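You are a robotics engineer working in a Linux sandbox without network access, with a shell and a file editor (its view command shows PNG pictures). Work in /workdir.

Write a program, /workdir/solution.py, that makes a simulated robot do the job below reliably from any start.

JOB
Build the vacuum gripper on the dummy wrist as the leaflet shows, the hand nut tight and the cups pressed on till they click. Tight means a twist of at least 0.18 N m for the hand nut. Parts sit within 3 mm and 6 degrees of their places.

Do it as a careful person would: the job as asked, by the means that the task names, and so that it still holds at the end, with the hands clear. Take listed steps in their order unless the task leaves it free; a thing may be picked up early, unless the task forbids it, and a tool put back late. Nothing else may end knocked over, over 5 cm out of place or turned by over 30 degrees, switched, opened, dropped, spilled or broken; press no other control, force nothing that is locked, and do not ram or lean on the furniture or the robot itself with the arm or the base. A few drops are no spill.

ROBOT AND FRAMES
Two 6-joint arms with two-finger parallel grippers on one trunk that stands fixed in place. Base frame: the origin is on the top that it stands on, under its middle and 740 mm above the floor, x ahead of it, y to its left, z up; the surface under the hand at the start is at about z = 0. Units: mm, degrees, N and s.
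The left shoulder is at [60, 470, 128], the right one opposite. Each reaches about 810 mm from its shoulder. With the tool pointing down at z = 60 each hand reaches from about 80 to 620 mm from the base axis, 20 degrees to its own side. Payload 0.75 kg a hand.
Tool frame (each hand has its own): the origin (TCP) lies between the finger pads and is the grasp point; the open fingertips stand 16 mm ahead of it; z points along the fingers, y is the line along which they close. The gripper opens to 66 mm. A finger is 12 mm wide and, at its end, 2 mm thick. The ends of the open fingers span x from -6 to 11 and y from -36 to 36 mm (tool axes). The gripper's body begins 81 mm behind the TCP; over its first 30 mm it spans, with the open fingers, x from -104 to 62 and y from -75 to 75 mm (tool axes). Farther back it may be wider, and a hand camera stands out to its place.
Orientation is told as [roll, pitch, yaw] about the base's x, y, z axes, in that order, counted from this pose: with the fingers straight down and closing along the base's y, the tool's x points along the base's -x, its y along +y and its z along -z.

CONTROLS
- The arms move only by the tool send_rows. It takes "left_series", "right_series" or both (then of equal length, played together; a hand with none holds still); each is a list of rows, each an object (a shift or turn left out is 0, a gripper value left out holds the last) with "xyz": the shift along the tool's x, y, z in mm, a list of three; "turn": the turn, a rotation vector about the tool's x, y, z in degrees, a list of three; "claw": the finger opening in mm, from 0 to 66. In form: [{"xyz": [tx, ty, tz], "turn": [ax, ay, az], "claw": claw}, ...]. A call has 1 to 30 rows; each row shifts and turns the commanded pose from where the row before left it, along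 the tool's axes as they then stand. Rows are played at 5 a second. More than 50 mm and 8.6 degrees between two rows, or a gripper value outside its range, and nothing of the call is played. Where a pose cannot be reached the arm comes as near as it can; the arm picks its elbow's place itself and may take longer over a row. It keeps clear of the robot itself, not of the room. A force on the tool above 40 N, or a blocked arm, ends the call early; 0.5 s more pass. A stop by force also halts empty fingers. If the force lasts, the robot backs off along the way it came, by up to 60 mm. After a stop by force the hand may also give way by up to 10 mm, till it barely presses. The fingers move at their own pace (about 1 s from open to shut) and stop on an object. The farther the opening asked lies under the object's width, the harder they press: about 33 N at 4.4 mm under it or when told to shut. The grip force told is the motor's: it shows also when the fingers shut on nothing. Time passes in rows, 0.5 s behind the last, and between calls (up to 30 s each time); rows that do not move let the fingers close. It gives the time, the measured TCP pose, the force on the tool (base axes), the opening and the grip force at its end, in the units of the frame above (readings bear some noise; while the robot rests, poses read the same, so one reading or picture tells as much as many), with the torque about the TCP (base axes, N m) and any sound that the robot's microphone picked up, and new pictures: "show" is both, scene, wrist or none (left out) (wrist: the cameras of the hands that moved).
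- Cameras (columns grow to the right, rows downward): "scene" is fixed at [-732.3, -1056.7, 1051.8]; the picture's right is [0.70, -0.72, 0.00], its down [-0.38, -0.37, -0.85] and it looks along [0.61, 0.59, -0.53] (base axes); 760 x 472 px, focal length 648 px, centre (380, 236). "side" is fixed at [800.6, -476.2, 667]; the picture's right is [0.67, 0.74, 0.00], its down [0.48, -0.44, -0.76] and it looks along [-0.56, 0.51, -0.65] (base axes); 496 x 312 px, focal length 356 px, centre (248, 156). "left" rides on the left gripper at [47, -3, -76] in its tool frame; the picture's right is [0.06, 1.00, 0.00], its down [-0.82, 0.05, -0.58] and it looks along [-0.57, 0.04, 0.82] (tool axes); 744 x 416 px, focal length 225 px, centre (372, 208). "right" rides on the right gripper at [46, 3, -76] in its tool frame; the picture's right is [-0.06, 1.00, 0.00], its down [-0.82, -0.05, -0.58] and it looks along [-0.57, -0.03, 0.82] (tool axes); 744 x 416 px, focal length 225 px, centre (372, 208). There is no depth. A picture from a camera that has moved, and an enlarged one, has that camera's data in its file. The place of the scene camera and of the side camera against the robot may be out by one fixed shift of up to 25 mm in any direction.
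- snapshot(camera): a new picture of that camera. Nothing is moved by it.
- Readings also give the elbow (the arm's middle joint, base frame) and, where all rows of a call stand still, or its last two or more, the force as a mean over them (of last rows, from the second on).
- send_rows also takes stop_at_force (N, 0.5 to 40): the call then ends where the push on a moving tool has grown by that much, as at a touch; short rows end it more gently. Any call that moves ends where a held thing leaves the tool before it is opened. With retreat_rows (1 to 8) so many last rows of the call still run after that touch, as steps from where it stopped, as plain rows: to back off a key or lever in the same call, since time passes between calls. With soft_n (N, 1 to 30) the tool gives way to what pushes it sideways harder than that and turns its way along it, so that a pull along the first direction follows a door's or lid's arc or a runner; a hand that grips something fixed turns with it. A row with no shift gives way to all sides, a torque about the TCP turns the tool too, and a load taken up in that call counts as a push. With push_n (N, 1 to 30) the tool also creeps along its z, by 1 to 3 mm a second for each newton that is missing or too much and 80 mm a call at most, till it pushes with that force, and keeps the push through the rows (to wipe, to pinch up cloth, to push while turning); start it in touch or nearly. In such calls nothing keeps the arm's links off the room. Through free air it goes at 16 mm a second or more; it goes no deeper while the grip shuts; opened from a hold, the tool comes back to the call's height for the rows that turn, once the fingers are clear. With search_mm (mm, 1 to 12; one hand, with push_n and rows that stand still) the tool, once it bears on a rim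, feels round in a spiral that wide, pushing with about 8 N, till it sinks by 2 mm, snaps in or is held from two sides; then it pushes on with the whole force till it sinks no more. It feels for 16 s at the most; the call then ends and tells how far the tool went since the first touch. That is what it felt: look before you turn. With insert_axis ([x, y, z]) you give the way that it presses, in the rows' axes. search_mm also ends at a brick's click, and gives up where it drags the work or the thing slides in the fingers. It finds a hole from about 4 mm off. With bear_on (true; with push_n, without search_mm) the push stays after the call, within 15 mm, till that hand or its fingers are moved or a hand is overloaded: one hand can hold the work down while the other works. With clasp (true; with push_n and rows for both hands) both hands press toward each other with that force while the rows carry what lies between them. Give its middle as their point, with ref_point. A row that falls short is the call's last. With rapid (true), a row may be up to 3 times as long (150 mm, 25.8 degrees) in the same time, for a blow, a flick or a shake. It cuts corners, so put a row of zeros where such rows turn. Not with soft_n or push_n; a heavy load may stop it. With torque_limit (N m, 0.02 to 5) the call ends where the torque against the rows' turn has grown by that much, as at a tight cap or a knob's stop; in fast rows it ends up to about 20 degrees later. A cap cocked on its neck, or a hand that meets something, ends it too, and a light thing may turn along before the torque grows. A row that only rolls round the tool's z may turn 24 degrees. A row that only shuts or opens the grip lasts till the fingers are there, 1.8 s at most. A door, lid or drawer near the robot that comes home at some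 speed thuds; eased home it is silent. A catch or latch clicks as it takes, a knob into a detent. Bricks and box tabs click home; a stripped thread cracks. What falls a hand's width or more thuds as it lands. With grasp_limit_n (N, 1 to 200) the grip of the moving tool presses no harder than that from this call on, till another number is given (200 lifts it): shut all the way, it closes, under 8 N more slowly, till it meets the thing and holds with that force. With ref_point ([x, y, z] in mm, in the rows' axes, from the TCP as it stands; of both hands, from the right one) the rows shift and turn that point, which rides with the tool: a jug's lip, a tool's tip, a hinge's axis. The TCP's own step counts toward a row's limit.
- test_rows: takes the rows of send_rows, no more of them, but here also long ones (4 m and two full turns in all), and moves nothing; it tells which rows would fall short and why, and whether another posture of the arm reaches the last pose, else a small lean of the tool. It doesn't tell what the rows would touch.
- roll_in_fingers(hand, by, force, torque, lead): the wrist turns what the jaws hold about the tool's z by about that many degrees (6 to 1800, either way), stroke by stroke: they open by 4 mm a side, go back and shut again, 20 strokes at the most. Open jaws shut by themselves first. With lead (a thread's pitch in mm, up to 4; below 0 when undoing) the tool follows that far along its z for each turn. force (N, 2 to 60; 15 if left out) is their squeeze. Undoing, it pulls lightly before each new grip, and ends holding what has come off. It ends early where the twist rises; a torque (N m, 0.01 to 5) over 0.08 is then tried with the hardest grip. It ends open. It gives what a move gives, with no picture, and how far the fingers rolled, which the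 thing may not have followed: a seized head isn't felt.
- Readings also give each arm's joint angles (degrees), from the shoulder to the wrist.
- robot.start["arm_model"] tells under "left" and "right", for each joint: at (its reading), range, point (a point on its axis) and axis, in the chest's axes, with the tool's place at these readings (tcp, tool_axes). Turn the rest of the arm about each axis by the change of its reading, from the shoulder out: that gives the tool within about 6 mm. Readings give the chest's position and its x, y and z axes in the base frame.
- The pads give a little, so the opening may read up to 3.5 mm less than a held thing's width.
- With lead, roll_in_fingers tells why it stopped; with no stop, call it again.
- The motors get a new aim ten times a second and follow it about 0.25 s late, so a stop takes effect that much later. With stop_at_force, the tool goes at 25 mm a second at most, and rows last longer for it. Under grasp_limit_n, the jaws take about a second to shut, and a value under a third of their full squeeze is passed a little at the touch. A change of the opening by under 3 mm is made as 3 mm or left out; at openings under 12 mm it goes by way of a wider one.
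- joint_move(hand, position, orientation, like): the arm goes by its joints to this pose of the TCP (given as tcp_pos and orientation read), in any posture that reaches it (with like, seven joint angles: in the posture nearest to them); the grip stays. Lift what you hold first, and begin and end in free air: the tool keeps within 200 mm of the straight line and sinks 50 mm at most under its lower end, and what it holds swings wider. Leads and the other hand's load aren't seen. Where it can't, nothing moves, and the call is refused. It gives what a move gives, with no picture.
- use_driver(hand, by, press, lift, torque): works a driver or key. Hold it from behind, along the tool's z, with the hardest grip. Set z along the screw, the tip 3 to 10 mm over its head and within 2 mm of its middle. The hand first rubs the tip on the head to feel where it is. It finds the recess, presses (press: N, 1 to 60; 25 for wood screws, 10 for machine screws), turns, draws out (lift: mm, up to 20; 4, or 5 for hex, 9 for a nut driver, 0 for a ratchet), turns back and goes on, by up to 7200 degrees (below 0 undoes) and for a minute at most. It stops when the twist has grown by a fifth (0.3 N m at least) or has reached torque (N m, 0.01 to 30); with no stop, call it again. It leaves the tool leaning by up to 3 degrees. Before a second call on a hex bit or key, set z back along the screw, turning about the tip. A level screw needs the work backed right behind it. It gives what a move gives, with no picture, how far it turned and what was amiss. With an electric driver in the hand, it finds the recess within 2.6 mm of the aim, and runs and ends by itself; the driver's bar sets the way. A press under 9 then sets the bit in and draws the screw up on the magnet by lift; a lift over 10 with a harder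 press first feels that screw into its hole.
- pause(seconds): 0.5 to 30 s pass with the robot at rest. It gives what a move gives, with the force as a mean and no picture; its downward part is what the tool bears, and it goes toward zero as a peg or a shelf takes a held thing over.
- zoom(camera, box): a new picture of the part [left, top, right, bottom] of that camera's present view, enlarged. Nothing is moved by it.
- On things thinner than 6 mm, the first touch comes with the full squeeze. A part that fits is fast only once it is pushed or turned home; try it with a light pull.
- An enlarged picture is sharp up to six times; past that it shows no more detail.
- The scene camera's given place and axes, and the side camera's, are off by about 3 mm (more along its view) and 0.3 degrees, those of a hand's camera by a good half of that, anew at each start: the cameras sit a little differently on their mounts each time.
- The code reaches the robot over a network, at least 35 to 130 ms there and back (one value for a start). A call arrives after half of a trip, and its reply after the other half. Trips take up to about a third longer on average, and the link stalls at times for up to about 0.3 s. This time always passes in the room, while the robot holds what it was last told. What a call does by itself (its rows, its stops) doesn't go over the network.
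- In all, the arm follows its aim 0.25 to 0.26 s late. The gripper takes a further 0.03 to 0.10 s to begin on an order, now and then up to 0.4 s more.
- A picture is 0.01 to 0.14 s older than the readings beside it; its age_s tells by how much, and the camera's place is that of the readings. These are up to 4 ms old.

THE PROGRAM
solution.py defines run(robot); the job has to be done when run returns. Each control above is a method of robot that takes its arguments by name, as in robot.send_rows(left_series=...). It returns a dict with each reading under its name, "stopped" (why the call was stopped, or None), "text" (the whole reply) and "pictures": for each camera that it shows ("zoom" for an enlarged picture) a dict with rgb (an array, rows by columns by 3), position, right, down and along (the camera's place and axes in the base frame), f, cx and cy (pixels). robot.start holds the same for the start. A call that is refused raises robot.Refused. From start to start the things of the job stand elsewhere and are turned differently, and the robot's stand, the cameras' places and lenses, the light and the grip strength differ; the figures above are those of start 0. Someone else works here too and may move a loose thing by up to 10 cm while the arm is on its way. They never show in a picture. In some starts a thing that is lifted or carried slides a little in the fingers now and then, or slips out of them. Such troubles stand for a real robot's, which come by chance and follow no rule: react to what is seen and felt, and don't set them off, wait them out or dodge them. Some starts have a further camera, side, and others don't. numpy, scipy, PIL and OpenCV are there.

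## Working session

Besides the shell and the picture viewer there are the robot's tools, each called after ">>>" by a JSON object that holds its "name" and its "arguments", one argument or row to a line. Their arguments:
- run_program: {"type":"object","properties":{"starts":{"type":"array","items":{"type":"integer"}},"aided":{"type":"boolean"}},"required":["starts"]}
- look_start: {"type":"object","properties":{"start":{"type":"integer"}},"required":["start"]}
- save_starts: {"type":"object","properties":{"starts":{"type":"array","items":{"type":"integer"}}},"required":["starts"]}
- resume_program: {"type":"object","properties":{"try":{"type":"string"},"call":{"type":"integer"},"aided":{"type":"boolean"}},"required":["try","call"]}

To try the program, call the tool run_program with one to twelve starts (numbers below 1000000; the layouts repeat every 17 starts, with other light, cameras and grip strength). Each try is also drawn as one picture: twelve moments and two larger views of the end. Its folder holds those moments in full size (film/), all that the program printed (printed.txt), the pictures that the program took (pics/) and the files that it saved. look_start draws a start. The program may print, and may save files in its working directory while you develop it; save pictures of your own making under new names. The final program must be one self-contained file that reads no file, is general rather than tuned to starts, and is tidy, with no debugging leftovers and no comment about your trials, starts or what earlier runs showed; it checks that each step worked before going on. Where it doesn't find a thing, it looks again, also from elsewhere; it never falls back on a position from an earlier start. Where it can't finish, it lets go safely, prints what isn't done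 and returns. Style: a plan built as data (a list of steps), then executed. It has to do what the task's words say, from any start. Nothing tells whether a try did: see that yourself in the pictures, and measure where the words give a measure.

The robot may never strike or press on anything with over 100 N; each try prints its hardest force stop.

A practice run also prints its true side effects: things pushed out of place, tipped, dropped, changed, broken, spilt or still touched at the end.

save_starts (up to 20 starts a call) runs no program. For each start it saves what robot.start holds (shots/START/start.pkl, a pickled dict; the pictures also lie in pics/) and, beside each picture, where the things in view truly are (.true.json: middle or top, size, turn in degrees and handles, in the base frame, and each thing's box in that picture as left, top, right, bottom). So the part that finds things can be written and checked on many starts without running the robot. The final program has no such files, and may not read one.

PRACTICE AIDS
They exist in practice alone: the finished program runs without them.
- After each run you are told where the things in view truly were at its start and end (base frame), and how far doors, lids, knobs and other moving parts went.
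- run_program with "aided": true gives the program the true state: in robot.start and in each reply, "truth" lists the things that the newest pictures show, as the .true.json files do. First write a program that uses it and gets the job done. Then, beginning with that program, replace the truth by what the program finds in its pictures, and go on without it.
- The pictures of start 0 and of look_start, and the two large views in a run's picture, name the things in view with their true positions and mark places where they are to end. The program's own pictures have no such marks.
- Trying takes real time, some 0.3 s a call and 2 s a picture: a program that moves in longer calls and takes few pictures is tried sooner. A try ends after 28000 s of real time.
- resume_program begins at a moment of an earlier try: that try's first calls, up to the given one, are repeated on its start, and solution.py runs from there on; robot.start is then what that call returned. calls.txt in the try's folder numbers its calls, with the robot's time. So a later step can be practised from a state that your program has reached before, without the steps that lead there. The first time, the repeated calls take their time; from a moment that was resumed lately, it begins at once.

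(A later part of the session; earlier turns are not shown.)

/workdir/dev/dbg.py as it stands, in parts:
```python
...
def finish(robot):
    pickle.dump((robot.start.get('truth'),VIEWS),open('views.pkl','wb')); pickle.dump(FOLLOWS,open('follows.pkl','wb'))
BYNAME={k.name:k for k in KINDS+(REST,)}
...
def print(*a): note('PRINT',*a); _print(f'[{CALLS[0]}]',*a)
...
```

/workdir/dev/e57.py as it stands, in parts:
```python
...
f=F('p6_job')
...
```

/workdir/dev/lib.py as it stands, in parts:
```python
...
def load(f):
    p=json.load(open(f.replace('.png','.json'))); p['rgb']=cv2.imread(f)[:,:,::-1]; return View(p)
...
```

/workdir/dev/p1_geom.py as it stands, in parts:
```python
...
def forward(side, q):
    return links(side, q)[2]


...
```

```bash
cd /workdir; awk '/STATE hand_nut/{p=1} p' runs/061_start306/log.txt | cut -c1-210 | grep -v " obs " | head -75
```

```text
[347] STATE hand_nut
[347] TAKE hand nut left slant 20 20 cost 1.0 room 15.2 (198.9 385.6 1.8 | 0.0 tilt 0.7) q [-31.  -6. 143.   0.  63.  -2.] [-44.   4. 131.   1.  65.   1.]
[350]    fit hand nut score 0.85 n 95 (197.5 386.8 0.9 | 0.0 tilt 0.8) moved [-1.4  1.1 -0.9  0.4  0.6 -0. ] sd [0.13 0.12 0.18 0.98 0.96 5.99]
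[353]    settled in 0 off [ 0.57 -0.45 -0.55 -0.12 -0.02  0.06] F [-0.8  0.3  2.1] lag [ 0.21  0.45 -0.12  0.04 -0.1   0.14] gap 42.5
[355]    gap 26.9
[357]    fit hand nut score 0.86 n 109 (219.1 322.2 32.4 | -45.1 tilt 1.6) moved [-0.1 -0.2  1.  -1.4  0.9 -0.2] sd [0.09 0.1  0.13 0.69 0.31 1.5 ]
[359]    settled in 0 off [-0.34  0.75  4.78  0.31  0.3  -0.04] F [-0.4 -0.4  1.5] lag [ 0.33  0.56 -0.15  0.18  0.29  0.29] gap 26.9
[361]    lowered 1(-0.3,-0.2) 1(-0.1,-0.2) F [-0.3  0.6 16.3] tilt 0.1
[362]    leave gap 26.9 F [ 0.   0.7 -2.7]
[365]    fit hand nut score 0.88 n 128 (219.7 320.4 1.2 | 0.0 tilt 0.6) moved [-0.2  0.5  1.2  0.5  0.2 -0. ] sd [0.06 0.1  0.16 0.62 0.42 6.  ]
[365] TAKE hand nut left slant 0 0 cost 2.3 room 40.4 (220.1 320.0 0.3 | 0.0 tilt 0.0) q [-43. -10. 145.   0.  46.   2.] [ -62.   31.   67.    0.   82. -155.]
[368]    fit hand nut score 0.90 n 147 (220.2 319.8 -0.6 | 0.0 tilt 0.7) moved [ 0.1 -0.2 -0.9 -0.2 -0.6 -0. ] sd [0.07 0.06 0.15 0.26 0.26 5.99]
[371]    settled in 0 off [-0.69  0.72 -0.6   0.09 -0.24 -0.25] F [-0.2  0.4  1.9] lag [ 0.06  0.24  0.15  0.05 -0.11  0.07] gap 42.1
[373]    gap 26.9
[376]    fit hand nut score 0.85 n 106 (298.3 31.8 120.1 | 93.3 tilt 0.5) moved [ 1.7 -0.1  0.8  0.1 -0.7 -0.1] sd [0.07 0.04 0.12 0.28 0.22 1.5 ]
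[377]    fit build score 0.76 n 232 (298.9 30.6 -2.2 | 90.0 tilt 0.4) moved [ 1.3  0.3 -2.2  0.1 -0.4 -0.1] sd [0.07 0.11 0.44 0.07 0.07 0.12]
[383]    settled in 2 off [-0.34 -0.43  9.27  0.25  0.1  -0.16] F [ 0.3 -1.3  1.2] lag [ 0.15  0.91  0.19 -0.29  0.28  0.4 ] gap 26.9
[386]    lowered 7(-0.4,-1.3) 7(-0.4,-1.4) 7(-0.3,-1.6) F [ 0.2 -0.7 14.2] tilt 1.0
[387]    roll q6 154 False tw 0.01 (300.4 27.0 103.6 | -34.4 tilt 1.4) gap 26.9
[390]    send_rows {} t 556.8 stopped in row 5 (left hand): the held thing left the tool [cmd=meas]
[391] PRINT fit the hand nut: the move was stopped: stopped in row 5 (left hand): the held thing left the tool; the commanded pose is now the measured one
[397]    fit hand nut score 0.25 n 27 (330.8 -12.0 -7.3 | 0.2 tilt 2.6) moved [-9.3 15.5 -7.3  2.2  1.4  0.2] sd [1.52 1.94 4.82 1.41 1.48 5.99]
[397]    fit hand nut score 0.00 n 0 (278.5 -12.8 -0.2 | 159.8 tilt 98.2) moved [ 14.2  12.4 -51.2   2.9   8.2   2.8] sd None
[397]    fit hand nut score 0.00 n 151 (355.9 -43.8 28.0 | 120.5 tilt 49.5) moved [  0.4 -17.7  32.2 -89.7   1.7  82.2] sd [0.56 0.81 1.33 1.29 1.4  1.65]
[397]    fit hand nut score 0.20 n 30 (333.8 -18.1 10.4 | -179.8 tilt 177.3) moved [ 6.4  9.4  7.6 -2.3  1.4 -0.2] sd [1.55 2.07 4.85 1.48 1.38 5.99]
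[397]    fit hand nut score 0.00 n 143 (355.5 -40.5 23.3 | 135.8 tilt 35.0) moved [  6.7 -14.3  27.7 -76.6   1.7 110.8] sd [0.53 0.58 1.04 3.38 3.7  7.01]
[400]    fit hand nut score 0.19 n 48 (343.5 31.0 -3.9 | 0.6 tilt 2.5) moved [-9.6  5.6 -3.9  1.3  2.1  0.5] sd [1.89 0.32 4.14 1.46 1.46 6.  ]
[400]    fit hand nut score 0.00 n 0 (329.7 -12.3 9.1 | -128.9 tilt 94.8) moved [  4.9 -37.8 -12.3 -87.7   6.6  -0.8] sd None
[400]    fit hand nut score 0.28 n 71 (350.2 28.2 3.2 | 156.4 tilt 42.5) moved [   4.9    2.8    1.7 -108.2   -0.9  113. ] sd [1.79 0.17 3.96 1.43 1.24 2.17]
[400]    fit hand nut score 0.13 n 62 (346.2 32.4 11.7 | -179.3 tilt 177.6) moved [ 6.9  7.1  6.3 -1.   2.2 -0.7] sd [1.62 0.48 3.66 1.33 1.45 5.98]
[400]    fit hand nut score 0.31 n 74 (344.5 26.3 13.9 | -166.7 tilt 33.5) moved [  -7.3    0.9    6.5   89.7    8.4 -135.4] sd [2.56 0.64 5.32 4.6  2.3  7.09]
[406]    fit hand nut score 0.19 n 76 (365.7 -72.5 2.0 | 0.9 tilt 0.8) moved [12.4  0.2  2.  -0.4 -0.7  0.9] sd [1.49 2.36 2.27 0.99 0.95 6.  ]
[406]    fit hand nut score 0.23 n 37 (354.8 -62.0 9.2 | 70.6 tilt 88.7) moved [  4.8   5.7  13.2 -32.3  -1.    1.3] sd [2.88 4.29 4.36 1.35 1.09 0.86]
[406]    fit hand nut score 0.36 n 76 (366.2 -68.5 12.5 | 148.4 tilt 45.7) moved [   9.8    1.3   19.7 -105.9   -0.2  104.5] sd [1.76 2.76 2.61 1.3  0.9  2.77]
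[406]    fit hand nut score 0.24 n 36 (356.1 -76.1 16.0 | -179.8 tilt 178.2) moved [-2.9 -3.4  2.  -1.8 -0.2 -0.2] sd [2.72 4.68 4.48 0.87 1.06 5.97]
[406]    fit hand nut score 0.16 n 77 (357.4 -64.8 10.4 | 0.7 tilt 0.5) moved [ 8.3  0.2  2.7 -0.1 -0.5  0.7] sd [2.14 3.61 3.29 1.09 1.22 6.  ]
[406]    fit hand nut score 0.27 n 73 (363.7 -66.6 26.5 | -25.6 tilt 91.5) moved [  -4.8   -6.6   26.3 -135.7    0.1   -2.1] sd [1.52 2.38 2.15 1.4  1.39 1.2 ]
[406]    fit hand nut score 0.36 n 78 (361.1 -63.3 18.0 | 128.1 tilt 45.6) moved [ 10.7  -1.2  17.5 -91.5  -0.1  90.2] sd [1.77 2.9  2.65 1.42 1.38 2.17]
[406]    fit hand nut score 0.23 n 96 (358.2 -66.8 32.4 | -179.3 tilt 179.1) moved [-9.1 -1.8 -6.7  0.5 -0.7 -0.7] sd [2.   3.45 3.15 0.91 0.8  6.  ]
[406]    fit hand nut score 0.91 n 158 (299.4 28.0 97.8 | 0.3 tilt 0.5) moved [-10.3  20.7  17.9  -0.4  -0.2   0.3] sd [1.93 1.27 0.28 0.24 0.26 5.96]
[406]    fit hand nut score 0.36 n 142 (307.3 13.7 105.4 | -60.4 tilt 91.1) moved [ -11.5    1.5    9.4 -118.9    0.7   -1.2] sd [0.42 0.54 0.74 1.13 1.4  0.8 ]
[406]    fit hand nut score 0.38 n 105 (305.0 6.1 88.5 | 104.0 tilt 45.7) moved [  0.1  -4.    4.5 -73.6   0.7  73. ] sd [0.95 1.04 0.85 1.1  1.48 3.1 ]
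[406]    fit hand nut score 0.46 n 144 (307.0 16.4 109.2 | -179.6 tilt 177.8) moved [  2.7   9.2 -11.3   1.2  -1.9  -0.4] sd [1.04 0.98 0.69 0.5  0.43 5.93]
[406]    fit hand nut score 0.91 n 158 (299.3 28.2 98.0 | 0.2 tilt 0.4) moved [-3.7  8.7  5.9 -0.4 -0.2  0.2] sd [0.77 0.53 0.27 0.22 0.25 5.99]
[406] TAKE hand nut left slant 0 0 cost 2.3 room 13.8 (299.3 28.2 98.0 | 0.2 tilt 0.4) q [-62.  30.  66.  -0.  83.  -2.] [ -62.   31.   67.    0.   82. -155.]
[409]    fit hand nut score 0.90 n 148 (299.1 28.6 98.5 | 0.1 tilt 0.8) moved [-0.2  0.4  0.5 -0.2 -0.3 -0. ] sd [0.21 0.22 0.16 0.27 0.29 5.99]
[412]    settled in 0 off [-0.41 -0.66  1.33  0.01 -0.04 -0.  ] F [ 0.2 -0.2  2.3] lag [-0.14  0.51 -0.45  0.15  0.72 -0.15] gap 42.5
[414]    send_rows {} t 600.5 stopped in row 5 (left hand): the held thing left the tool [cmd=meas]
[415] PRINT fit the hand nut: the move was stopped: stopped in row 5 (left hand): the held thing left the tool; the commanded pose is now the measured one
[421]    fit hand nut score 0.22 n 28 (331.6 -14.3 -7.6 | 0.1 tilt 2.7) moved [-8.2 14.1 -7.6  2.3  1.3  0.1] sd [1.57 2.06 4.98 1.48 1.48 6.  ]
[421]    fit hand nut score 0.00 n 0 (303.7 -68.4 28.9 | -118.4 tilt 96.0) moved [-14.9 -42.3 -25.7 -26.5   4.9  -5.5] sd None
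[421]    fit hand nut score 0.00 n 151 (357.2 -47.2 18.7 | 115.2 tilt 48.8) moved [  8.1 -20.1  26.7 -85.1   1.6  79. ] sd [0.53 0.9  1.66 1.41 1.45 1.84]
[421]    fit hand nut score 0.20 n 36 (333.8 -21.5 11.7 | -179.8 tilt 177.7) moved [ 6.1  6.9  6.3 -2.   1.2 -0.1] sd [1.64 2.22 4.96 1.42 1.33 5.99]
[421]    fit hand nut score 0.09 n 12 (344.6 9.2 3.9 | 21.0 tilt 107.4) moved [   9.1   36.4    5.7 -168.2   -9.6   57.2] sd [ 4.52 29.87 14.87  9.39  4.3   3.75]
[424]    fit hand nut score 0.14 n 48 (344.0 30.9 -4.1 | 0.6 tilt 2.6) moved [-10.    6.1  -4.1   1.1   2.4   0.6] sd [2.1  0.4  4.63 1.48 1.49 6.  ]
[424]    fit hand nut score 0.00 n 0 (330.5 -13.7 9.5 | -128.7 tilt 94.9) moved [  4.5 -38.6 -12.4 -87.4   6.7  -0.9] sd None
[424]    fit hand nut score 0.34 n 75 (351.6 22.3 2.8 | -157.4 tilt 42.5) moved [   5.6   -2.6    1.8  109.1   -1.  -113.8] sd [1.74 0.28 3.67 1.42 1.15 2.22]
[424]    fit hand nut score 0.16 n 26 (338.9 24.7 11.9 | 179.8 tilt 177.1) moved [15.1 -0.1  6.1 -0.1  2.9  0.2] sd [2.02 0.34 4.89 1.44 1.38 5.99]
[424]    fit hand nut score 0.33 n 75 (345.8 21.2 11.8 | 178.5 tilt 33.2) moved [  -5.7   -3.6    5.    98.8    9.  -147.4] sd [2.75 0.55 5.5  4.81 1.64 7.16]
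[430]    fit hand nut score 0.20 n 64 (362.0 -67.8 4.2 | 0.9 tilt 1.2) moved [ 8.2  6.9  4.2 -0.8 -0.9  0.9] sd [2.42 3.86 3.56 1.21 1.18 5.99]
[430]    fit hand nut score 0.24 n 78 (370.5 -71.0 20.3 | -10.9 tilt 91.2) moved [  -6.3   -1.3   28.5 -146.7   -0.2   -1.8] sd [1.74 2.91 2.62 1.33 1.05 1.15]
[430]    fit hand nut score 0.35 n 69 (365.6 -71.1 12.0 | 128.1 tilt 46.2) moved [  9.4   0.7  18.5 -91.9   0.3  89.8] sd [1.4  2.3  2.09 1.34 1.33 2.05]
[430]    fit hand nut score 0.25 n 38 (356.9 -78.0 15.5 | -179.8 tilt 178.1) moved [-3.  -3.3  2.5 -1.9 -0.3 -0.2] sd [2.71 4.7  4.45 0.86 1.07 5.97]
[430]    fit hand nut score 0.15 n 80 (357.1 -69.1 10.4 | 0.6 tilt 0.1) moved [ 7.5 -2.2  2.7  0.   0.1  0.6] sd [2.58 4.24 3.96 0.92 1.25 6.  ]
[430]    fit hand nut score 0.30 n 82 (366.2 -67.0 26.0 | -20.2 tilt 91.6) moved [  -4.3   -5.2   28.4 -145.1    0.1   -2.2] sd [1.53 2.58 2.31 1.32 1.09 1.17]
[430]    fit hand nut score 0.35 n 79 (362.5 -65.7 16.6 | 129.1 tilt 45.5) moved [ 12.4  -1.7  17.2 -92.2  -0.2  91. ] sd [1.29 2.13 1.93 1.4  1.35 2.27]
[430]    fit hand nut score 0.22 n 89 (361.7 -67.4 30.3 | -179.1 tilt 179.6) moved [-12.1  -0.5  -4.6   0.2  -0.3  -0.9] sd [1.54 2.44 2.33 0.86 0.79 6.  ]
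[430]    fit hand nut score 0.90 n 158 (299.4 27.9 98.0 | 0.3 tilt 0.5) moved [-10.5  21.5  18.1  -0.4  -0.2   0.3] sd [1.98 1.27 0.28 0.24 0.27 5.96]
[430]    fit hand nut score 0.38 n 142 (307.0 14.0 106.0 | -60.1 tilt 90.7) moved [ -12.1    2.5    8.8 -118.5    0.4   -0.7] sd [0.39 0.49 0.61 0.89 1.34 0.7 ]
[430]    fit hand nut score 0.32 n 111 (305.2 6.3 89.0 | 104.9 tilt 45.4) moved [ -0.3  -3.    4.8 -74.1   0.5  73.9] sd [0.81 0.93 0.75 1.15 1.47 2.77]
[430]    fit hand nut score 0.45 n 142 (307.6 15.4 108.6 | -179.8 tilt 178.0) moved [  2.3   9.  -10.7   1.2  -1.6  -0.2] sd [1.07 1.26 1.04 0.57 0.55 5.93]
[430]    fit hand nut score 0.91 n 158 (299.3 28.1 98.2 | 0.2 tilt 0.4) moved [-3.9  9.3  6.1 -0.4 -0.2  0.2] sd [0.79 0.53 0.27 0.22 0.25 5.99]
[430] TAKE hand nut left slant 0 0 cost 2.5 room 13.9 (299.3 28.1 98.2 | 0.2 tilt 0.4) q [-62.  30.  66.   0.  83.  28.] [ -62.   31.   67.    0.   82. -155.]
[433]    fit hand nut score 0.91 n 147 (299.0 28.6 98.1 | 0.1 tilt 0.8) moved [-0.4  0.5 -0.1 -0.4  0.2 -0.1] sd [0.03 0.07 0.16 0.26 0.29 5.99]
[436]    settled in 0 off [-0.12  0.03  0.29 -0.13 -0.24 -0.15] F [-0.6 -0.4  1.8] lag [-0.16 -0.04  0.65  0.42 -0.13  0.14] gap 41.7
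```

```bash
cd /workdir; awk '/STATE hand_nut/{p=1} /STATE tighten/{p=0} p' runs/061_start305/log.txt | cut -c1-210 | grep -v " obs " | head -60; echo; awk '/STATE hand_nut/{p=1} /STATE tighten/{p=0} p' runs/061_start307/log.txt | cut -c1-210 | grep -v " obs " | head -50
```

```text
[288] STATE hand_nut
[288] TAKE hand nut left slant 27 28 cost 2.9 room 17.0 (81.0 57.3 -0.3 | -0.0 tilt 0.6) q [-86.   9. 127.  -7.  17.  10.] [-80.  12. 122. -15.  19.  24.]
[291]    fit hand nut score 0.89 n 151 (78.2 54.3 1.6 | -0.5 tilt 1.2) moved [-2.8 -3.   1.9 -1.3  0.7 -0.5] sd [0.24 0.13 0.13 0.23 0.29 5.98]
[294]    settled in 0 off [-1.5  -0.32 -0.01 -0.28  0.25  0.03] F [-0.3  0.3  2.3] lag [-0.04 -0.08  0.73 -0.87 -0.51  0.67] gap 42.7
[296]    gap 26.2
[298]    fit hand nut score 0.87 n 109 (119.6 39.9 31.3 | -92.6 tilt 0.5) moved [ 0.9 -2.   0.8 -0.7 -0.6 -2.2] sd [0.16 0.05 0.1  0.21 0.14 1.5 ]
[300]    settled in 0 off [ 0.74 -0.39  4.94 -0.02  0.23 -0.22] F [ 0.4 -0.5  1.9] lag [ 0.38  0.04  0.49 -1.7  -0.02  2.05] gap 26.2
[302]    lowered 1(-0.7,-0.3) -0(-0.6,-2.2) F [-0.5  0.2  7. ] tilt 0.5
[303]    leave gap 26.2 F [ 1.  -0.3 -0.3]
[306]    fit hand nut score 0.90 n 150 (120.7 37.5 -0.8 | 0.3 tilt 0.3) moved [ 1.4 -0.4 -0.8 -0.3  0.   0.3] sd [0.05 0.12 0.13 0.21 0.26 6.  ]
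[306] TAKE hand nut right slant 0 0 cost 2.5 room 17.6 (120.7 37.5 -0.1 | 0.3 tilt 0.0) q [83. 38. 73.  0. 69. 23.] [  68.   39.   52.    0.   89. -155.]
[310]    fit hand nut score 0.90 n 148 (123.2 39.4 1.2 | 0.2 tilt 0.7) moved [ 2.5  1.9  1.4  0.6 -0.4 -0.1] sd [0.05 0.06 0.15 0.26 0.29 5.99]
[313]    settled in 0 off [ 0.73  0.53  0.02 -0.05 -0.09  0.01] F [-0.5  0.3  1.7] lag [ 0.04  0.48 -0.04 -0.14  0.14  0.04] gap 41.6
[315]    gap 26.2
[318]    fit hand nut score 0.87 n 100 (257.8 28.5 117.7 | -136.3 tilt 0.6) moved [-0.6  0.2  0.5 -0.3 -0.3 -0. ] sd [0.06 0.04 0.12 0.28 0.2  1.5 ]
[319]    fit build score 0.87 n 324 (257.2 28.6 0.2 | 90.1 tilt 0.7) moved [-0.1  0.   0.2  0.7  0.2  0.5] sd [0.14 0.22 0.5  0.17 0.12 0.17]
[323]    settled in 0 off [-0.19 -0.08 11.02  0.06 -0.11 -0.09] F [4.4 9.5 1.5] lag [ 0.43  2.03  0.34 -0.42 -0.    0.34] gap 26.2
[326]    lowered 6(0.9,-0.0) 6(1.1,0.2) 5(1.3,0.8) F [ 0.6  1.  15. ] tilt 0.7
[327]    roll q6 155 False tw 0.07 (261.3 28.4 106.5 | 90.3 tilt 1.4) gap 26.2
[331]    send_rows {} t 500.8 heard: thud
[332]    fit hand nut score 0.01 n 148 (256.2 35.3 95.1 | 89.4 tilt 3.6) moved [ 6.   1.7  3.1  0.7 -3.5 -0.3] sd [0.16 0.06 0.46 0.59 0.96 3.  ]
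[334]    fit hand nut score 0.00 n 123 (256.5 22.4 85.3 | 89.4 tilt 2.1) moved [-6.9  1.3 -6.7  1.   1.8 -0.3] sd [0.52 0.22 0.82 0.83 2.14 3.  ]
[336]    fit hand nut score 0.00 n 150 (260.4 31.7 93.4 | 89.2 tilt 1.8) moved [ 2.4 -2.6  1.4  1.6 -0.7 -0.4] sd [0.46 0.21 0.75 0.95 1.33 3.  ]
[338]    fit hand nut score 0.00 n 150 (251.7 26.2 90.0 | 89.6 tilt 2.9) moved [-3.1  6.1 -2.   1.5  2.5 -0.1] sd [0.17 0.35 0.83 0.69 0.93 3.  ]
[341]    fit hand nut score 0.89 n 152 (388.6 31.6 -0.5 | 0.0 tilt 0.9) moved [-1.2 -1.4 -0.5 -0.1 -0.9  0. ] sd [0.34 0.19 0.59 0.38 0.38 5.99]
[341] PRINT fit the hand nut: the hand nut is not at its place
[342] TAKE hand nut left slant 1 0 cost 2.3 room 21.5 (388.6 31.6 -0.5 | 0.0 tilt 0.9) q [-53.  45.  59.   1.  75.   6.] [ -66.   27.   74.    0.   80. -155.]
[346]    fit hand nut score 0.90 n 147 (385.1 36.5 -1.8 | -0.0 tilt 0.3) moved [-3.5  4.9 -1.2  0.4  0.8 -0.1] sd [0.05 0.05 0.15 0.26 0.28 6.  ]
[349]    settled in 0 off [ 0.34 -0.08 -0.04  0.17 -0.07 -0.07] F [ 0.8 -1.8  1.8] lag [ 0.43  0.42  0.26 -0.18  0.14  0.32] gap 42.2
[351]    gap 26.4
[354]    fit hand nut score 0.85 n 112 (258.4 28.2 118.5 | 89.4 tilt 0.2) moved [-0.6 -0.3  0.3 -0.  -0.1 -0. ] sd [0.08 0.04 0.13 0.29 0.23 1.5 ]
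[355]    fit build score 0.74 n 215 (258.1 31.5 -0.0 | 90.4 tilt 0.9) moved [ 2.1 -0.5 -0.  -0.6 -0.7  0.7] sd [0.09 0.13 0.42 0.08 0.08 0.13]
[362]    settled in 3 off [ 1.27  0.07  9.08 -0.11 -0.04  0.08] F [ 0.3 -0.1  0.2] lag [ 0.3   0.4   0.78  0.23 -0.63  0.13] gap 26.4
[365]    lowered 7(0.9,1.2) 7(0.9,1.2) 7(0.9,1.0) F [-1.3  4.  15.6] tilt 0.3
[366]    roll q6 155 False tw 0.05 (257.7 30.0 104.8 | -39.0 tilt 0.9) gap 26.2
[371]    fit hand nut score 0.90 n 148 (258.2 30.8 98.3 | 89.8 tilt 0.7) moved [ 1.6 -0.1  6.3  0.6 -0.3 -0.2] sd [0.04 0.05 0.16 0.26 0.26 3.  ]

[301] STATE hand_nut
[301] TAKE hand nut right slant 0 0 cost 2.5 room 12.7 (200.6 -100.8 0.1 | 0.0 tilt 0.0) q [ 69.  18. 107.   0.  55. -21.] [  61.   34.   62.    0.   84. -155.]
[305]    fit hand nut score 0.91 n 147 (200.7 -100.5 1.2 | 0.0 tilt 0.7) moved [ 0.1  0.4  1.1  0.7 -0.1 -0. ] sd [0.04 0.06 0.15 0.23 0.27 5.99]
[308]    settled in 0 off [ 0.63 -0.18 -0.67  0.06 -0.09 -0.15] F [0.5 0.6 1.5] lag [-0.12  0.42 -0.04 -0.15  0.08  0.36] gap 41.6
[310]    gap 26.2
[313]    fit hand nut score 0.87 n 100 (307.5 -20.7 118.0 | -143.7 tilt 1.1) moved [ 2.4 -0.1  1.7  0.  -0.9 -0. ] sd [0.06 0.04 0.11 0.28 0.2  1.5 ]
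[314]    fit build score 0.86 n 409 (308.0 -19.9 -1.3 | 90.6 tilt 0.4) moved [-0.8  0.7 -1.3  0.1  0.4  0.1] sd [0.13 0.19 0.35 0.16 0.11 0.14]
[321]    settled in 3 off [-0.23 -0.85  8.4  -0.5   0.6  -0.22] F [-0.8  0.7  0.3] lag [ 0.03  0.83  0.25 -0.16 -0.27  0.29] gap 26.2
[322]    send_rows {} t 475.8 stopped in row 2 (right hand): the force on the tool passed its limit at 40 N (the readings are from after the stop) [cmd=meas]
[323] PRINT fit the hand nut: the move was stopped: stopped in row 2 (right hand): the force on the tool passed its limit at 40 N (the readings are from after the stop); the commanded pose is now the measured o
[326]    fit hand nut score 0.87 n 100 (309.1 -19.8 140.1 | -143.5 tilt 0.7) moved [-0.3  1.4 -0.1 -0.3 -0.4  0.5] sd [0.06 0.04 0.11 0.28 0.19 1.5 ]
[329]    fit hand nut score 0.84 n 99 (177.4 -81.5 30.8 | 74.8 tilt 0.2) moved [-0.6  0.7 -0.4 -0.  -0.   0.2] sd [0.06 0.04 0.11 0.28 0.19 1.5 ]
[331]    settled in 0 off [ 0.46 -0.16  6.16  0.18 -0.06  0.03] F [0.2 0.7 1.6] lag [-0.15  0.3  -0.07 -0.08  0.27 -0.35] gap 26.2
[334]    lowered 3(0.2,-0.5) 1(0.3,0.5) 1(1.0,2.0) F [-0.2  0.2 11.7] tilt 0.6
[335]    leave gap 26.2 F [ 0.3  2.1 -0.2]
[338]    fit hand nut score 0.90 n 147 (181.0 -78.6 1.3 | 0.0 tilt 0.6) moved [-0.2 -0.6  1.3  0.5 -0.3  0. ] sd [0.04 0.06 0.15 0.24 0.28 6.  ]
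[338] TAKE hand nut right slant 0 0 cost 2.2 room 21.2 (180.3 -80.0 0.0 | 0.1 tilt 0.0) q [ 73.  20. 104.   0.  56.  -2.] [  61.   34.   62.    0.   85. -155.]
[341]    fit hand nut score 0.91 n 147 (180.4 -80.2 0.1 | 0.1 tilt 0.3) moved [ 0.1 -0.2  0.1  0.2 -0.1  0. ] sd [0.04 0.06 0.15 0.24 0.27 6.  ]
[344]    settled in 0 off [ 0.79  0.15 -0.12  0.12 -0.11 -0.  ] F [0.2 0.8 2. ] lag [-0.26  0.39 -0.22 -0.21  0.28  0.01] gap 42.2
[346]    gap 26.2
[349]    fit hand nut score 0.87 n 101 (308.2 -19.8 115.1 | -144.0 tilt 3.2) moved [ 1.4 -0.2 -1.7 -0.1  3.2 -0. ] sd [0.06 0.04 0.12 0.29 0.19 1.5 ]
[350]    fit build score 0.85 n 399 (307.7 -20.6 -1.7 | 90.6 tilt 0.5) moved [-1.6  1.3 -1.7  0.2  0.5  0.1] sd [0.14 0.19 0.37 0.16 0.12 0.14]
[354]    settled in 0 off [ 0.22  0.46 11.48 -0.13  0.12 -0.15] F [ 0.2 -0.1  1.4] lag [ 0.05  0.65 -0.44  0.17  0.32 -0.09] gap 26.2
[357]    lowered 7(-0.4,1.1) 7(-0.3,1.2) 7(-0.4,1.3) F [-1.3  0.1 16. ] tilt 0.1
[358]    roll q6 154 False tw 0.04 (308.8 -17.3 104.1 | 84.9 tilt 3.5) gap 26.2
[363]    fit hand nut score 0.91 n 148 (309.6 -18.6 97.6 | 90.7 tilt 0.6) moved [ 0.4 -0.6  5.6  0.3  0.5  0.1] sd [0.07 0.03 0.16 0.27 0.26 3.  ]
```

```bash
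cd /workdir; cat dev/py; sed -n '320,326p' runs/061_start307/calls.txt | cut -c1-600; cat > dev/zd.py <<'EOF'
import glob,pickle,re,sys
from lib import *
np.set_printoptions(precision=1,suppress=True,linewidth=200)
for d in sorted(glob.glob('/workdir/runs/0*/')):
    if int(d.split('/')[-2][:3])<int(sys.argv[1]): continue
    try: Fo=pickle.load(open(d+'follows.pkl','rb')); L=open(d+'log.txt').read().split('\n')
    except Exception: continue
    for i,l in enumerate(L):
        m=re.match(r'\[(\d+)\]\s+roll q6',l)
        if m and 'lowered' in ''.join(L[i-3:i]) :
            n=int(m[1]); f=[r for r in Fo if r['n']>=n and r['by']=='slide']
            if not f or f[0]['n']>n+1: continue
            r=f[0]; a,b=forward(r['side'],r['q0']),forward(r['side'],r['q'])
            low=[x for x in L[i-3:i] if 'lowered' in x][-1]
            nxt=[x for x in L[i+1:i+4]][:2]
            print(d[14:-1],r['side'][0],'q2 %.0f q3 %.0f'%tuple(r['q'][1:3]),'rise',(b-a)[:3,3],'F',r['F'],'tw',l.split('tw')[1][:6],low.split('lowered')[1].split('F')[0].split()[-1],'|',re.sub(r'\s+',' ',nxt[0])[6:72])
EOF
dev/py dev/zd.py 39
```

```text
#!/bin/bash
cd /workdir; PYTHONPATH=$PYTHONPATH:/workdir exec python3 "$@"
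320 473.4 s send_rows
321 474.6 s send_rows
322 475.8 s send_rows
323 476.6 s joint_move
324 477.4 s joint_move
325 479.8 s send_rows
326 479.9 s zoom
039_start238 l q2 30 q3 68 rise [-0.8  0.4  3. ] F [ -0.8   1.  -18.8] tw  0.04  7(-0.3,0.3) | fit hand nut score 0.91 n 147 (299.7 29.2 98.8 | 89.3 tilt 0.7) mo
039_start239 r q2 33 q3 60 rise [-4.3  4.1 10.5] F [-0.6 -0.1 -2.5] tw  0.15  6(1.2,1.8) | fit hand nut score 0.88 n 106 (311.6 -17.2 120.8 | -143.1 tilt 0.7
039_start239 r q2 34 q3 61 rise [-0.2 -0.5  1.9] F [ -1.4  -3.9 -23.1] tw  -0.01 8(-1.5,0.4) | fit hand nut score 0.91 n 148 (310.9 -19.0 98.7 | 90.3 tilt 0.4) m
039_start240 r q2 11 q3 97 rise [-0.3  0.   0.9] F [  3.5   4.6 -23.2] tw  0.05  6(-0.3,-1.0) | fit hand nut score 0.90 n 147 (259.9 -121.4 98.2 | 89.9 tilt 0.5) 
039_start241 r q2 23 q3 79 rise [-0.3 -0.2  0.8] F [  2.9   4.1 -19.4] tw  -0.00 8(0.5,-0.3) | fit hand nut score 0.90 n 147 (305.4 -70.8 99.6 | 89.4 tilt 0.8) m
039_start242 r q2 24 q3 78 rise [-0.1  0.1  0.1] F [  2.2   2.6 -23.9] tw  0.02  7(0.6,-1.4) | fit hand nut score 0.88 n 147 (305.8 -67.7 99.0 | 91.4 tilt 0.7) m
039_start243 r q2 19 q3 85 rise [-0.1 -0.5  1.8] F [  0.8   3.  -23.5] tw  -0.01 7(-1.0,-0.2) | fit hand nut score 0.90 n 147 (263.6 -71.7 99.6 | 89.3 tilt 0.9) m
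039_start244 r q2 11 q3 97 rise [ 0.  -0.5  1.3] F [  0.7   4.6 -19.6] tw  0.03  7(-1.0,0.7) | fit hand nut score 0.91 n 147 (257.5 -119.9 98.9 | 89.6 tilt 0.8) 
039_start245 r q2 19 q3 85 rise [ 0.3 -1.   1.8] F [  0.6   0.9 -18.3] tw  0.04  4(0.4,0.4) | fit hand nut score 0.89 n 147 (264.2 -72.8 97.1 | 89.9 tilt 1.0) m
039_start246 r q2 33 q3 62 rise [ 0.2 -0.5  1.1] F [ -0.6   0.8 -23. ] tw  0.04  6(0.3,-0.7) | fit hand nut score 0.91 n 147 (304.4 -17.8 98.2 | 90.3 tilt 1.1) m
039_start247 l q2 25 q3 76 rise [-0.2  0.   0.4] F [  3.   -4.4 -26. ] tw  0.02  6(0.5,-0.5) | fit hand nut score 0.90 n 147 (255.8 33.3 97.3 | 90.0 tilt 1.1) mo
039_start248 r q2 27 q3 72 rise [-0.2 -0.7  1.6] F [  0.3   1.8 -23.1] tw  0.03  7(-0.8,0.6) | fit hand nut score 0.90 n 147 (256.8 -23.9 99.0 | 89.9 tilt 0.7) m
039_start249 r q2 19 q3 85 rise [-0.1 -0.2  0.4] F [  0.7   3.8 -18.5] tw  0.03  5(-0.2,1.4) | fit hand nut score 0.90 n 147 (256.9 -65.8 96.5 | 90.0 tilt 0.9) m
040_start239 r q2 34 q3 61 rise [ 0.1 -0.2  0.2] F [  0.1   1.7 -21. ] tw  0.03  6(-1.4,0.2) | fit hand nut score 0.89 n 147 (311.3 -19.4 98.2 | 90.5 tilt 0.4) m
040_start250 l q2 39 q3 51 rise [0.1 0.  0.1] F [ -0.4   0.5 -15.3] tw  0.04  6(0.6,0.1) | fit hand nut score 0.90 n 147 (299.6 -18.6 98.2 | 90.4 tilt 1.1) m
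040_start251 r q2 23 q3 78 rise [ 0.2 -0.8  1.9] F [ -1.1  -1.4 -21.2] tw  0.03  6(-0.7,0.0) | fit hand nut score 0.90 n 147 (305.2 -69.8 98.0 | 89.4 tilt 0.5) m
040_start252 r q2 7 q3 103 rise [-0.1 -0.1  0.4] F [  3.    5.4 -24.5] tw  0.05  7(0.4,-0.7) | fit hand nut score 0.91 n 147 (200.4 -117.2 98.2 | 89.9 tilt 0.6) 
040_start253 l q2 36 q3 57 rise [-0.   0.2  0.5] F [ -1.6   0.3 -22.1] tw  0.04  5(-0.9,-0.7) | fit hand nut score 0.90 n 147 (254.9 -14.9 97.2 | 90.5 tilt 0.9) m
040_start254 l q2 26 q3 73 rise [-0.   0.5  1.6] F [  0.2  -2.1 -19.4] tw  0.04  5(0.6,-0.9) | fit hand nut score 0.91 n 147 (255.4 29.8 97.2 | 89.5 tilt 0.9) mo
040_start255 l q2 30 q3 67 rise [-0.1 -0.   0.3] F [  1.8  -5.7 -25.2] tw  0.04  6(-0.1,-1.4) | fit hand nut score 0.90 n 147 (298.8 28.7 97.8 | 89.9 tilt 0.7) mo
040_start256 r q2 33 q3 61 rise [ 0.3 -0.7  1.8] F [  1.2   1.  -21.8] tw  0.03  6(0.1,1.2) | fit hand nut score 0.91 n 147 (309.0 -18.9 98.0 | 90.4 tilt 0.7) m
040_start257 r q2 10 q3 98 rise [-0.3 -0.4  1.6] F [  2.8   4.  -22.5] tw  0.03  6(1.0,-0.4) | fit hand nut score 0.89 n 147 (258.9 -122.4 98.7 | 90.0 tilt 0.6) 
040_start258 r q2 23 q3 80 rise [-0.1 -0.3  0.7] F [  3.2   5.  -23.3] tw  0.03  7(-0.5,0.2) | fit hand nut score 0.91 n 147 (306.7 -72.4 99.8 | 90.4 tilt 0.7) m
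040_start259 r q2 24 q3 78 rise [-0.3 -0.5  1.7] F [  1.2  -0.5 -21.8] tw  0.07  6(0.8,0.6) | fit hand nut score 0.90 n 147 (306.1 -67.6 97.7 | 91.4 tilt 0.8) m
040_start260 r q2 19 q3 85 rise [-0.  -0.2  0.8] F [  1.5   3.9 -23.9] tw  0.06  7(0.7,0.7) | fit hand nut score 0.90 n 147 (261.6 -69.9 98.3 | 90.2 tilt 0.7) m
041_start261 r q2 12 q3 97 rise [ 0.  -0.2  0.3] F [  3.4   4.5 -18.5] tw  -0.04 6(0.5,-0.5) | fit hand nut score 0.87 n 147 (258.4 -119.0 98.0 | 89.5 tilt 0.7) 
041_start262 r q2 19 q3 85 rise [ 0.2 -0.2  0.3] F [  2.5   6.8 -21. ] tw  0.01  7(-1.3,0.8) | fit hand nut score 0.90 n 147 (264.3 -72.8 97.9 | 89.7 tilt 0.6) m
041_start263 r q2 32 q3 63 rise [-0.2 -0.5  0.9] F [ -0.3   2.5 -21.5] tw  0.03  7(-1.7,1.7) | fit hand nut score 0.90 n 146 (303.4 -17.4 98.4 | 90.5 tilt 0.9) m
041_start264 l q2 25 q3 75 rise [-0.8  0.3  1.9] F [  1.2  -0.8 -19.3] tw  0.06  6(-0.4,0.2) | fit hand nut score 0.91 n 147 (257.2 33.4 97.8 | 90.3 tilt 0.8) mo
041_start266 r q2 20 q3 85 rise [-0.3 -0.4  1.1] F [  1.5   4.5 -21. ] tw  0.03  6(-0.4,1.1) | fit hand nut score 0.90 n 147 (259.8 -64.6 98.0 | 90.7 tilt 0.6) m
041_start267 l q2 40 q3 49 rise [0. 0. 0.] F [ 1.6 -2.8 -2.8] tw  -0.01 6(1.0,-0.1) | fit hand nut score 0.90 n 147 (299.2 -20.4 98.4 | 90.2 tilt 0.5) m
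041_start268 r q2 23 q3 79 rise [ 0.  -0.2  0.8] F [  0.9   2.2 -20.6] tw  0.03  7(0.6,0.9) | fit hand nut score 0.88 n 147 (305.3 -70.0 98.7 | 90.3 tilt 0.7) m
041_start269 r q2 6 q3 103 rise [ 0.4 -0.4  1. ] F [  2.6   6.7 -24.8] tw  0.00  5(0.4,1.5) | fit hand nut score 0.90 n 147 (197.9 -116.3 97.3 | 90.3 tilt 0.6) 
041_start270 l q2 35 q3 58 rise [-0.2  0.2  2.1] F [ -0.4  -0.8 -23.8] tw  0.03  6(-0.0,-0.0) | fit hand nut score 0.91 n 146 (256.1 -16.1 97.1 | 90.7 tilt 0.8) m
041_start271 r q2 38 q3 53 rise [ 0.1 -0.   0.1] F [  2.    6.2 -15.7] tw  0.05  8(0.7,1.2) | fit hand nut score 0.90 n 147 (256.5 28.8 99.0 | 90.3 tilt 0.8) mo
041_start272 l q2 31 q3 66 rise [0.  0.  0.4] F [ -0.8  -0.1 -26.8] tw  0.05  6(-0.3,-0.8) | fit hand nut score 0.90 n 148 (299.1 29.1 97.3 | 90.2 tilt 0.8) mo
042_start265 l q2 37 q3 55 rise [-0.2 -0.1  0.3] F [ -1.1   0.8 -24. ] tw  0.04  5(0.3,-0.7) | fit hand nut score 0.91 n 147 (254.1 -24.7 97.6 | 89.4 tilt 0.8) m
043_start239 r q2 33 q3 62 rise [ 0.2 -0.2  0.5] F [  1.6   3.1 -20.7] tw  0.04  7(-1.9,0.2) | fit hand nut score 0.91 n 147 (309.6 -19.3 98.9 | 90.5 tilt 0.6) m
043_start258 r q2 23 q3 79 rise [-0.2  0.1  0.3] F [  3.6   6.7 -22.3] tw  0.04  7(-0.4,0.3) | fit hand nut score 0.91 n 147 (305.7 -73.0 98.9 | 90.2 tilt 0.8) m
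043_start260 r q2 19 q3 86 rise [ 0.1 -0.4  0.8] F [  1.2   2.7 -24.7] tw  0.06  7(0.1,1.3) | fit hand nut score 0.90 n 147 (260.9 -69.7 98.5 | 90.0 tilt 0.7) m
043_start264 l q2 26 q3 75 rise [-0.4  0.2  1.1] F [  1.   -3.5 -18.6] tw  0.02  7(0.6,0.4) | fit hand nut score 0.91 n 147 (257.9 33.5 98.3 | 90.7 tilt 1.0) mo
043_start268 r q2 23 q3 78 rise [ 0.1 -0.2  0.3] F [  2.5   5.5 -22.1] tw  -0.03 6(-1.4,0.2) | fit hand nut score 0.90 n 147 (305.8 -69.9 98.6 | 89.5 tilt 0.6) m
044_start273 r q2 33 q3 61 rise [ 0.2 -0.1  0.4] F [  0.9   1.1 -25.6] tw  0.03  7(0.7,-0.5) | fit hand nut score 0.91 n 148 (310.2 -18.3 98.3 | 90.4 tilt 0.4) m
044_start275 r q2 23 q3 78 rise [-0.1 -0.7  1.9] F [  2.    1.9 -20.4] tw  0.03  7(0.2,-0.8) | fit hand nut score 0.90 n 147 (305.5 -70.8 97.7 | 90.0 tilt 0.4) m
044_start276 r q2 27 q3 72 rise [-0.1 -0.   0.5] F [  1.8   2.1 -24.6] tw  0.01  7(0.9,-0.5) | fit hand nut score 0.91 n 148 (305.8 -65.7 97.8 | 91.3 tilt 0.7) m
044_start277 r q2 19 q3 84 rise [-3.1  0.6  6.8] F [ 0.7 -0.2 -2.8] tw  0.05  8(-0.9,1.9) | fit hand nut score 0.85 n 109 (263.1 -69.9 119.8 | -142.6 tilt 0.8
044_start277 r q2 19 q3 86 rise [ 0.1 -0.4  1.4] F [  0.5   0.  -21.8] tw  0.08  7(-0.1,-0.8) | fit hand nut score 0.91 n 148 (262.8 -70.4 98.8 | 89.7 tilt 0.8) m
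044_start278 r q2 11 q3 97 rise [ 0.  -0.2  0.4] F [  2.6   4.6 -23.1] tw  0.01  8(-0.5,-0.6) | fit hand nut score 0.91 n 147 (258.8 -118.5 98.4 | 90.2 tilt 0.9) 
044_start279 r q2 19 q3 86 rise [ 0.2 -0.6  2.3] F [  1.8   2.5 -17.7] tw  0.03  7(1.3,-0.1) | fit hand nut score 0.90 n 147 (264.5 -72.1 98.6 | 90.6 tilt 0.5) m
044_start280 r q2 32 q3 64 rise [ 0.1 -0.8  1.1] F [  1.5   0.9 -24.6] tw  0.03  6(0.1,0.9) | fit hand nut score 0.90 n 147 (302.2 -18.2 97.3 | 90.7 tilt 0.4) m
044_start281 l q2 25 q3 76 rise [-0.8  0.4  0.7] F [  0.6  -4.5 -22. ] tw  0.01  8(-0.4,-0.4) | fit hand nut score 0.91 n 147 (256.2 33.3 98.3 | 91.3 tilt 0.8) mo
044_start282 r q2 27 q3 72 rise [ 0.2 -1.2  2.2] F [  1.5   2.2 -18.6] tw  0.02  7(0.4,-0.7) | fit hand nut score 0.91 n 147 (256.3 -23.2 98.4 | 89.8 tilt 0.6) m
044_start283 r q2 19 q3 84 rise [ 0.  -0.2  0.1] F [  3.1   4.9 -20.5] tw  0.06  7(1.1,-0.6) | fit hand nut score 0.90 n 147 (259.6 -64.2 97.3 | 90.7 tilt 0.5) m
044_start284 l q2 44 q3 43 rise [ 0.1 -0.1 -0. ] F [-4.8  7.8 -9.2] tw  0.02  6(0.1,-0.1) | fit hand nut score 0.91 n 148 (300.5 -20.2 98.4 | 90.4 tilt 0.3) m
060_start285 r q2 23 q3 78 rise [ 0.1 -0.5  1.7] F [  2.6   1.3 -20.7] tw  0.05  7(0.3,1.0) | fit hand nut score 0.90 n 147 (304.2 -69.1 98.5 | 89.5 tilt 0.5) m
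060_start286 r q2 7 q3 103 rise [ 0.4 -0.7  1.6] F [  0.5   6.5 -18.7] tw  -0.01 5(-1.1,1.4) | fit hand nut score 0.91 n 147 (200.2 -117.8 98.3 | 90.0 tilt 0.7) 
060_start287 l q2 35 q3 56 rise [0.1 0.2 0.4] F [ -0.9   1.4 -23. ] tw  0.03  7(-0.4,0.7) | fit hand nut score 0.86 n 147 (255.7 -15.0 98.2 | 90.2 tilt 0.7) m
060_start288 l q2 26 q3 73 rise [0.2 0.3 0.5] F [  0.9  -2.5 -24.5] tw  0.04  7(-1.4,-0.1) | fit hand nut score 0.91 n 147 (256.9 29.7 98.8 | 90.1 tilt 0.7) mo
060_start289 l q2 30 q3 67 rise [-0.6  0.5  2.8] F [ -1.8   3.6 -21.1] tw  0.04  7(-0.1,-0.8) | fit hand nut score 0.90 n 148 (299.6 30.2 98.2 | 90.0 tilt 0.8) mo
060_start290 r q2 34 q3 60 rise [ 0.1 -0.1  0.2] F [ -0.5  -1.7 -25.5] tw  0.02  6(-0.6,-0.4) | fit hand nut score 0.91 n 147 (311.5 -19.7 98.6 | 90.0 tilt 0.8) m
060_start291 r q2 11 q3 98 rise [-0.1 -0.2  1.1] F [  3.9   4.2 -22.2] tw  0.05  6(0.9,0.6) | fit hand nut score 0.90 n 148 (259.4 -121.6 98.3 | 90.0 tilt 0.5) 
060_start292 r q2 23 q3 79 rise [-0.2  0.1  0.2] F [  3.7   6.  -21.7] tw  0.06  8(0.5,1.1) | fit hand nut score 0.90 n 146 (305.2 -72.3 98.3 | 90.7 tilt 0.6) m
060_start293 r q2 24 q3 78 rise [-0.1  0.1 -0. ] F [  3.3   2.5 -22.7] tw  0.04  6(1.9,-0.4) | fit hand nut score 0.90 n 146 (305.2 -67.2 97.9 | 90.9 tilt 0.6) m
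060_start294 r q2 19 q3 85 rise [ 0.  -0.4  1.3] F [  3.9   4.4 -17.5] tw  -0.02 6(0.5,-0.7) | fit hand nut score 0.90 n 146 (263.4 -69.6 98.5 | 89.7 tilt 0.6) m
060_start295 r q2 11 q3 97 rise [ 0.  -0.   0.1] F [  3.8   5.8 -23. ] tw  -0.01 6(1.0,-0.0) | fit hand nut score 0.88 n 147 (257.7 -117.7 98.3 | 89.9 tilt 0.6) 
060_start296 r q2 18 q3 86 rise [ 0.2 -0.8  1.8] F [  1.    4.6 -18.3] tw  0.03  7(-0.3,1.3) | fit hand nut score 0.90 n 147 (264.7 -72.7 98.7 | 90.6 tilt 0.7) m
061_start297 r q2 34 q3 61 rise [ 0.3 -0.4  1.2] F [  0.3  -0.4 -21.1] tw  0.04  7(1.6,-0.1) | fit hand nut score 0.91 n 148 (304.8 -16.7 98.1 | 91.2 tilt 0.5) m
061_start298 l q2 26 q3 75 rise [-0.2 -0.1  0.3] F [ -0.1  -2.8 -22.1] tw  0.04  7(-0.7,0.4) | fit hand nut score 0.90 n 147 (256.9 32.5 98.5 | 91.2 tilt 0.4) mo
061_start299 r q2 27 q3 73 rise [-0.1 -0.1  0.2] F [  2.1   3.6 -19.2] tw  0.04  7(2.4,-0.3) | fit hand nut score 0.89 n 146 (255.6 -23.1 98.2 | 89.8 tilt 0.7) m
061_start300 r q2 20 q3 84 rise [ 0.2 -0.4  0.4] F [  2.1   2.6 -21.5] tw  -0.05 6(1.2,-0.9) | fit hand nut score 0.89 n 146 (259.4 -64.2 97.3 | 91.1 tilt 0.4) m
061_start301 l q2 42 q3 44 rise [ 0.   0.1 -0.1] F [-2.7  6.4 -8.6] tw  0.04  7(-0.1,-0.2) | fit hand nut score 0.90 n 147 (302.1 -19.4 98.3 | 90.4 tilt 0.8) m
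061_start302 r q2 23 q3 78 rise [-1.3 -1.7  6.8] F [-0.9  0.4 -2.9] tw  -0.01 6(-0.4,1.5) | fit hand nut score 0.02 n 17 (302.6 -65.2 116.0 | -148.2 tilt 4.6)
061_start302 r q2 23 q3 79 rise [ 0.3 -0.3  1.1] F [  1.7   2.5 -19.7] tw  0.03  6(-1.0,0.9) | fit hand nut score 0.90 n 147 (303.9 -71.1 98.3 | 89.8 tilt 0.6) m
061_start303 r q2 6 q3 103 rise [ 0.1 -0.1  0.2] F [  2.4   9.3 -19.2] tw  -0.05 7(-0.3,1.3) | fit hand nut score 0.91 n 146 (199.8 -117.4 98.2 | 90.4 tilt 0.7) 
061_start304 l q2 35 q3 58 rise [-0.1  0.5  1.1] F [ -1.7   1.2 -23.5] tw  -0.01 7(-0.6,-0.6) | fit hand nut score 0.90 n 148 (256.6 -14.4 98.1 | 90.6 tilt 0.6) m
061_start305 r q2 39 q3 51 rise [-0.3  0.3  0.1] F [-2.5 -6.  -0.5] tw  0.07  5(1.3,0.8) | send_rows {} t 500.8 heard: thud
061_start305 l q2 26 q3 74 rise [0.4 0.2 0.1] F [  2.6  -3.7 -19.8] tw  0.05  7(0.9,1.0) | fit hand nut score 0.90 n 148 (258.2 30.8 98.3 | 89.8 tilt 0.7) mo
061_start306 l q2 30 q3 67 rise [-0.8  0.7  4. ] F [ -1.4   2.5 -16.3] tw  0.01  7(-0.3,-1.6) | send_rows {} t 556.8 stopped in row 5 (left hand): the held thing 
061_start307 r q2 37 q3 54 rise [-0.1 -0.4  1.4] F [ -3.8  -3.1 -22.3] tw  0.04  7(-0.4,1.3) | fit hand nut score 0.91 n 148 (309.6 -18.6 97.6 | 90.7 tilt 0.6) m
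061_start308 r q2 11 q3 97 rise [-0.1 -0.6  2.1] F [  3.8   3.6 -20.3] tw  0.08  8(0.8,-0.7) | fit hand nut score 0.89 n 146 (258.1 -121.1 98.5 | 89.9 tilt 0.4) 
```

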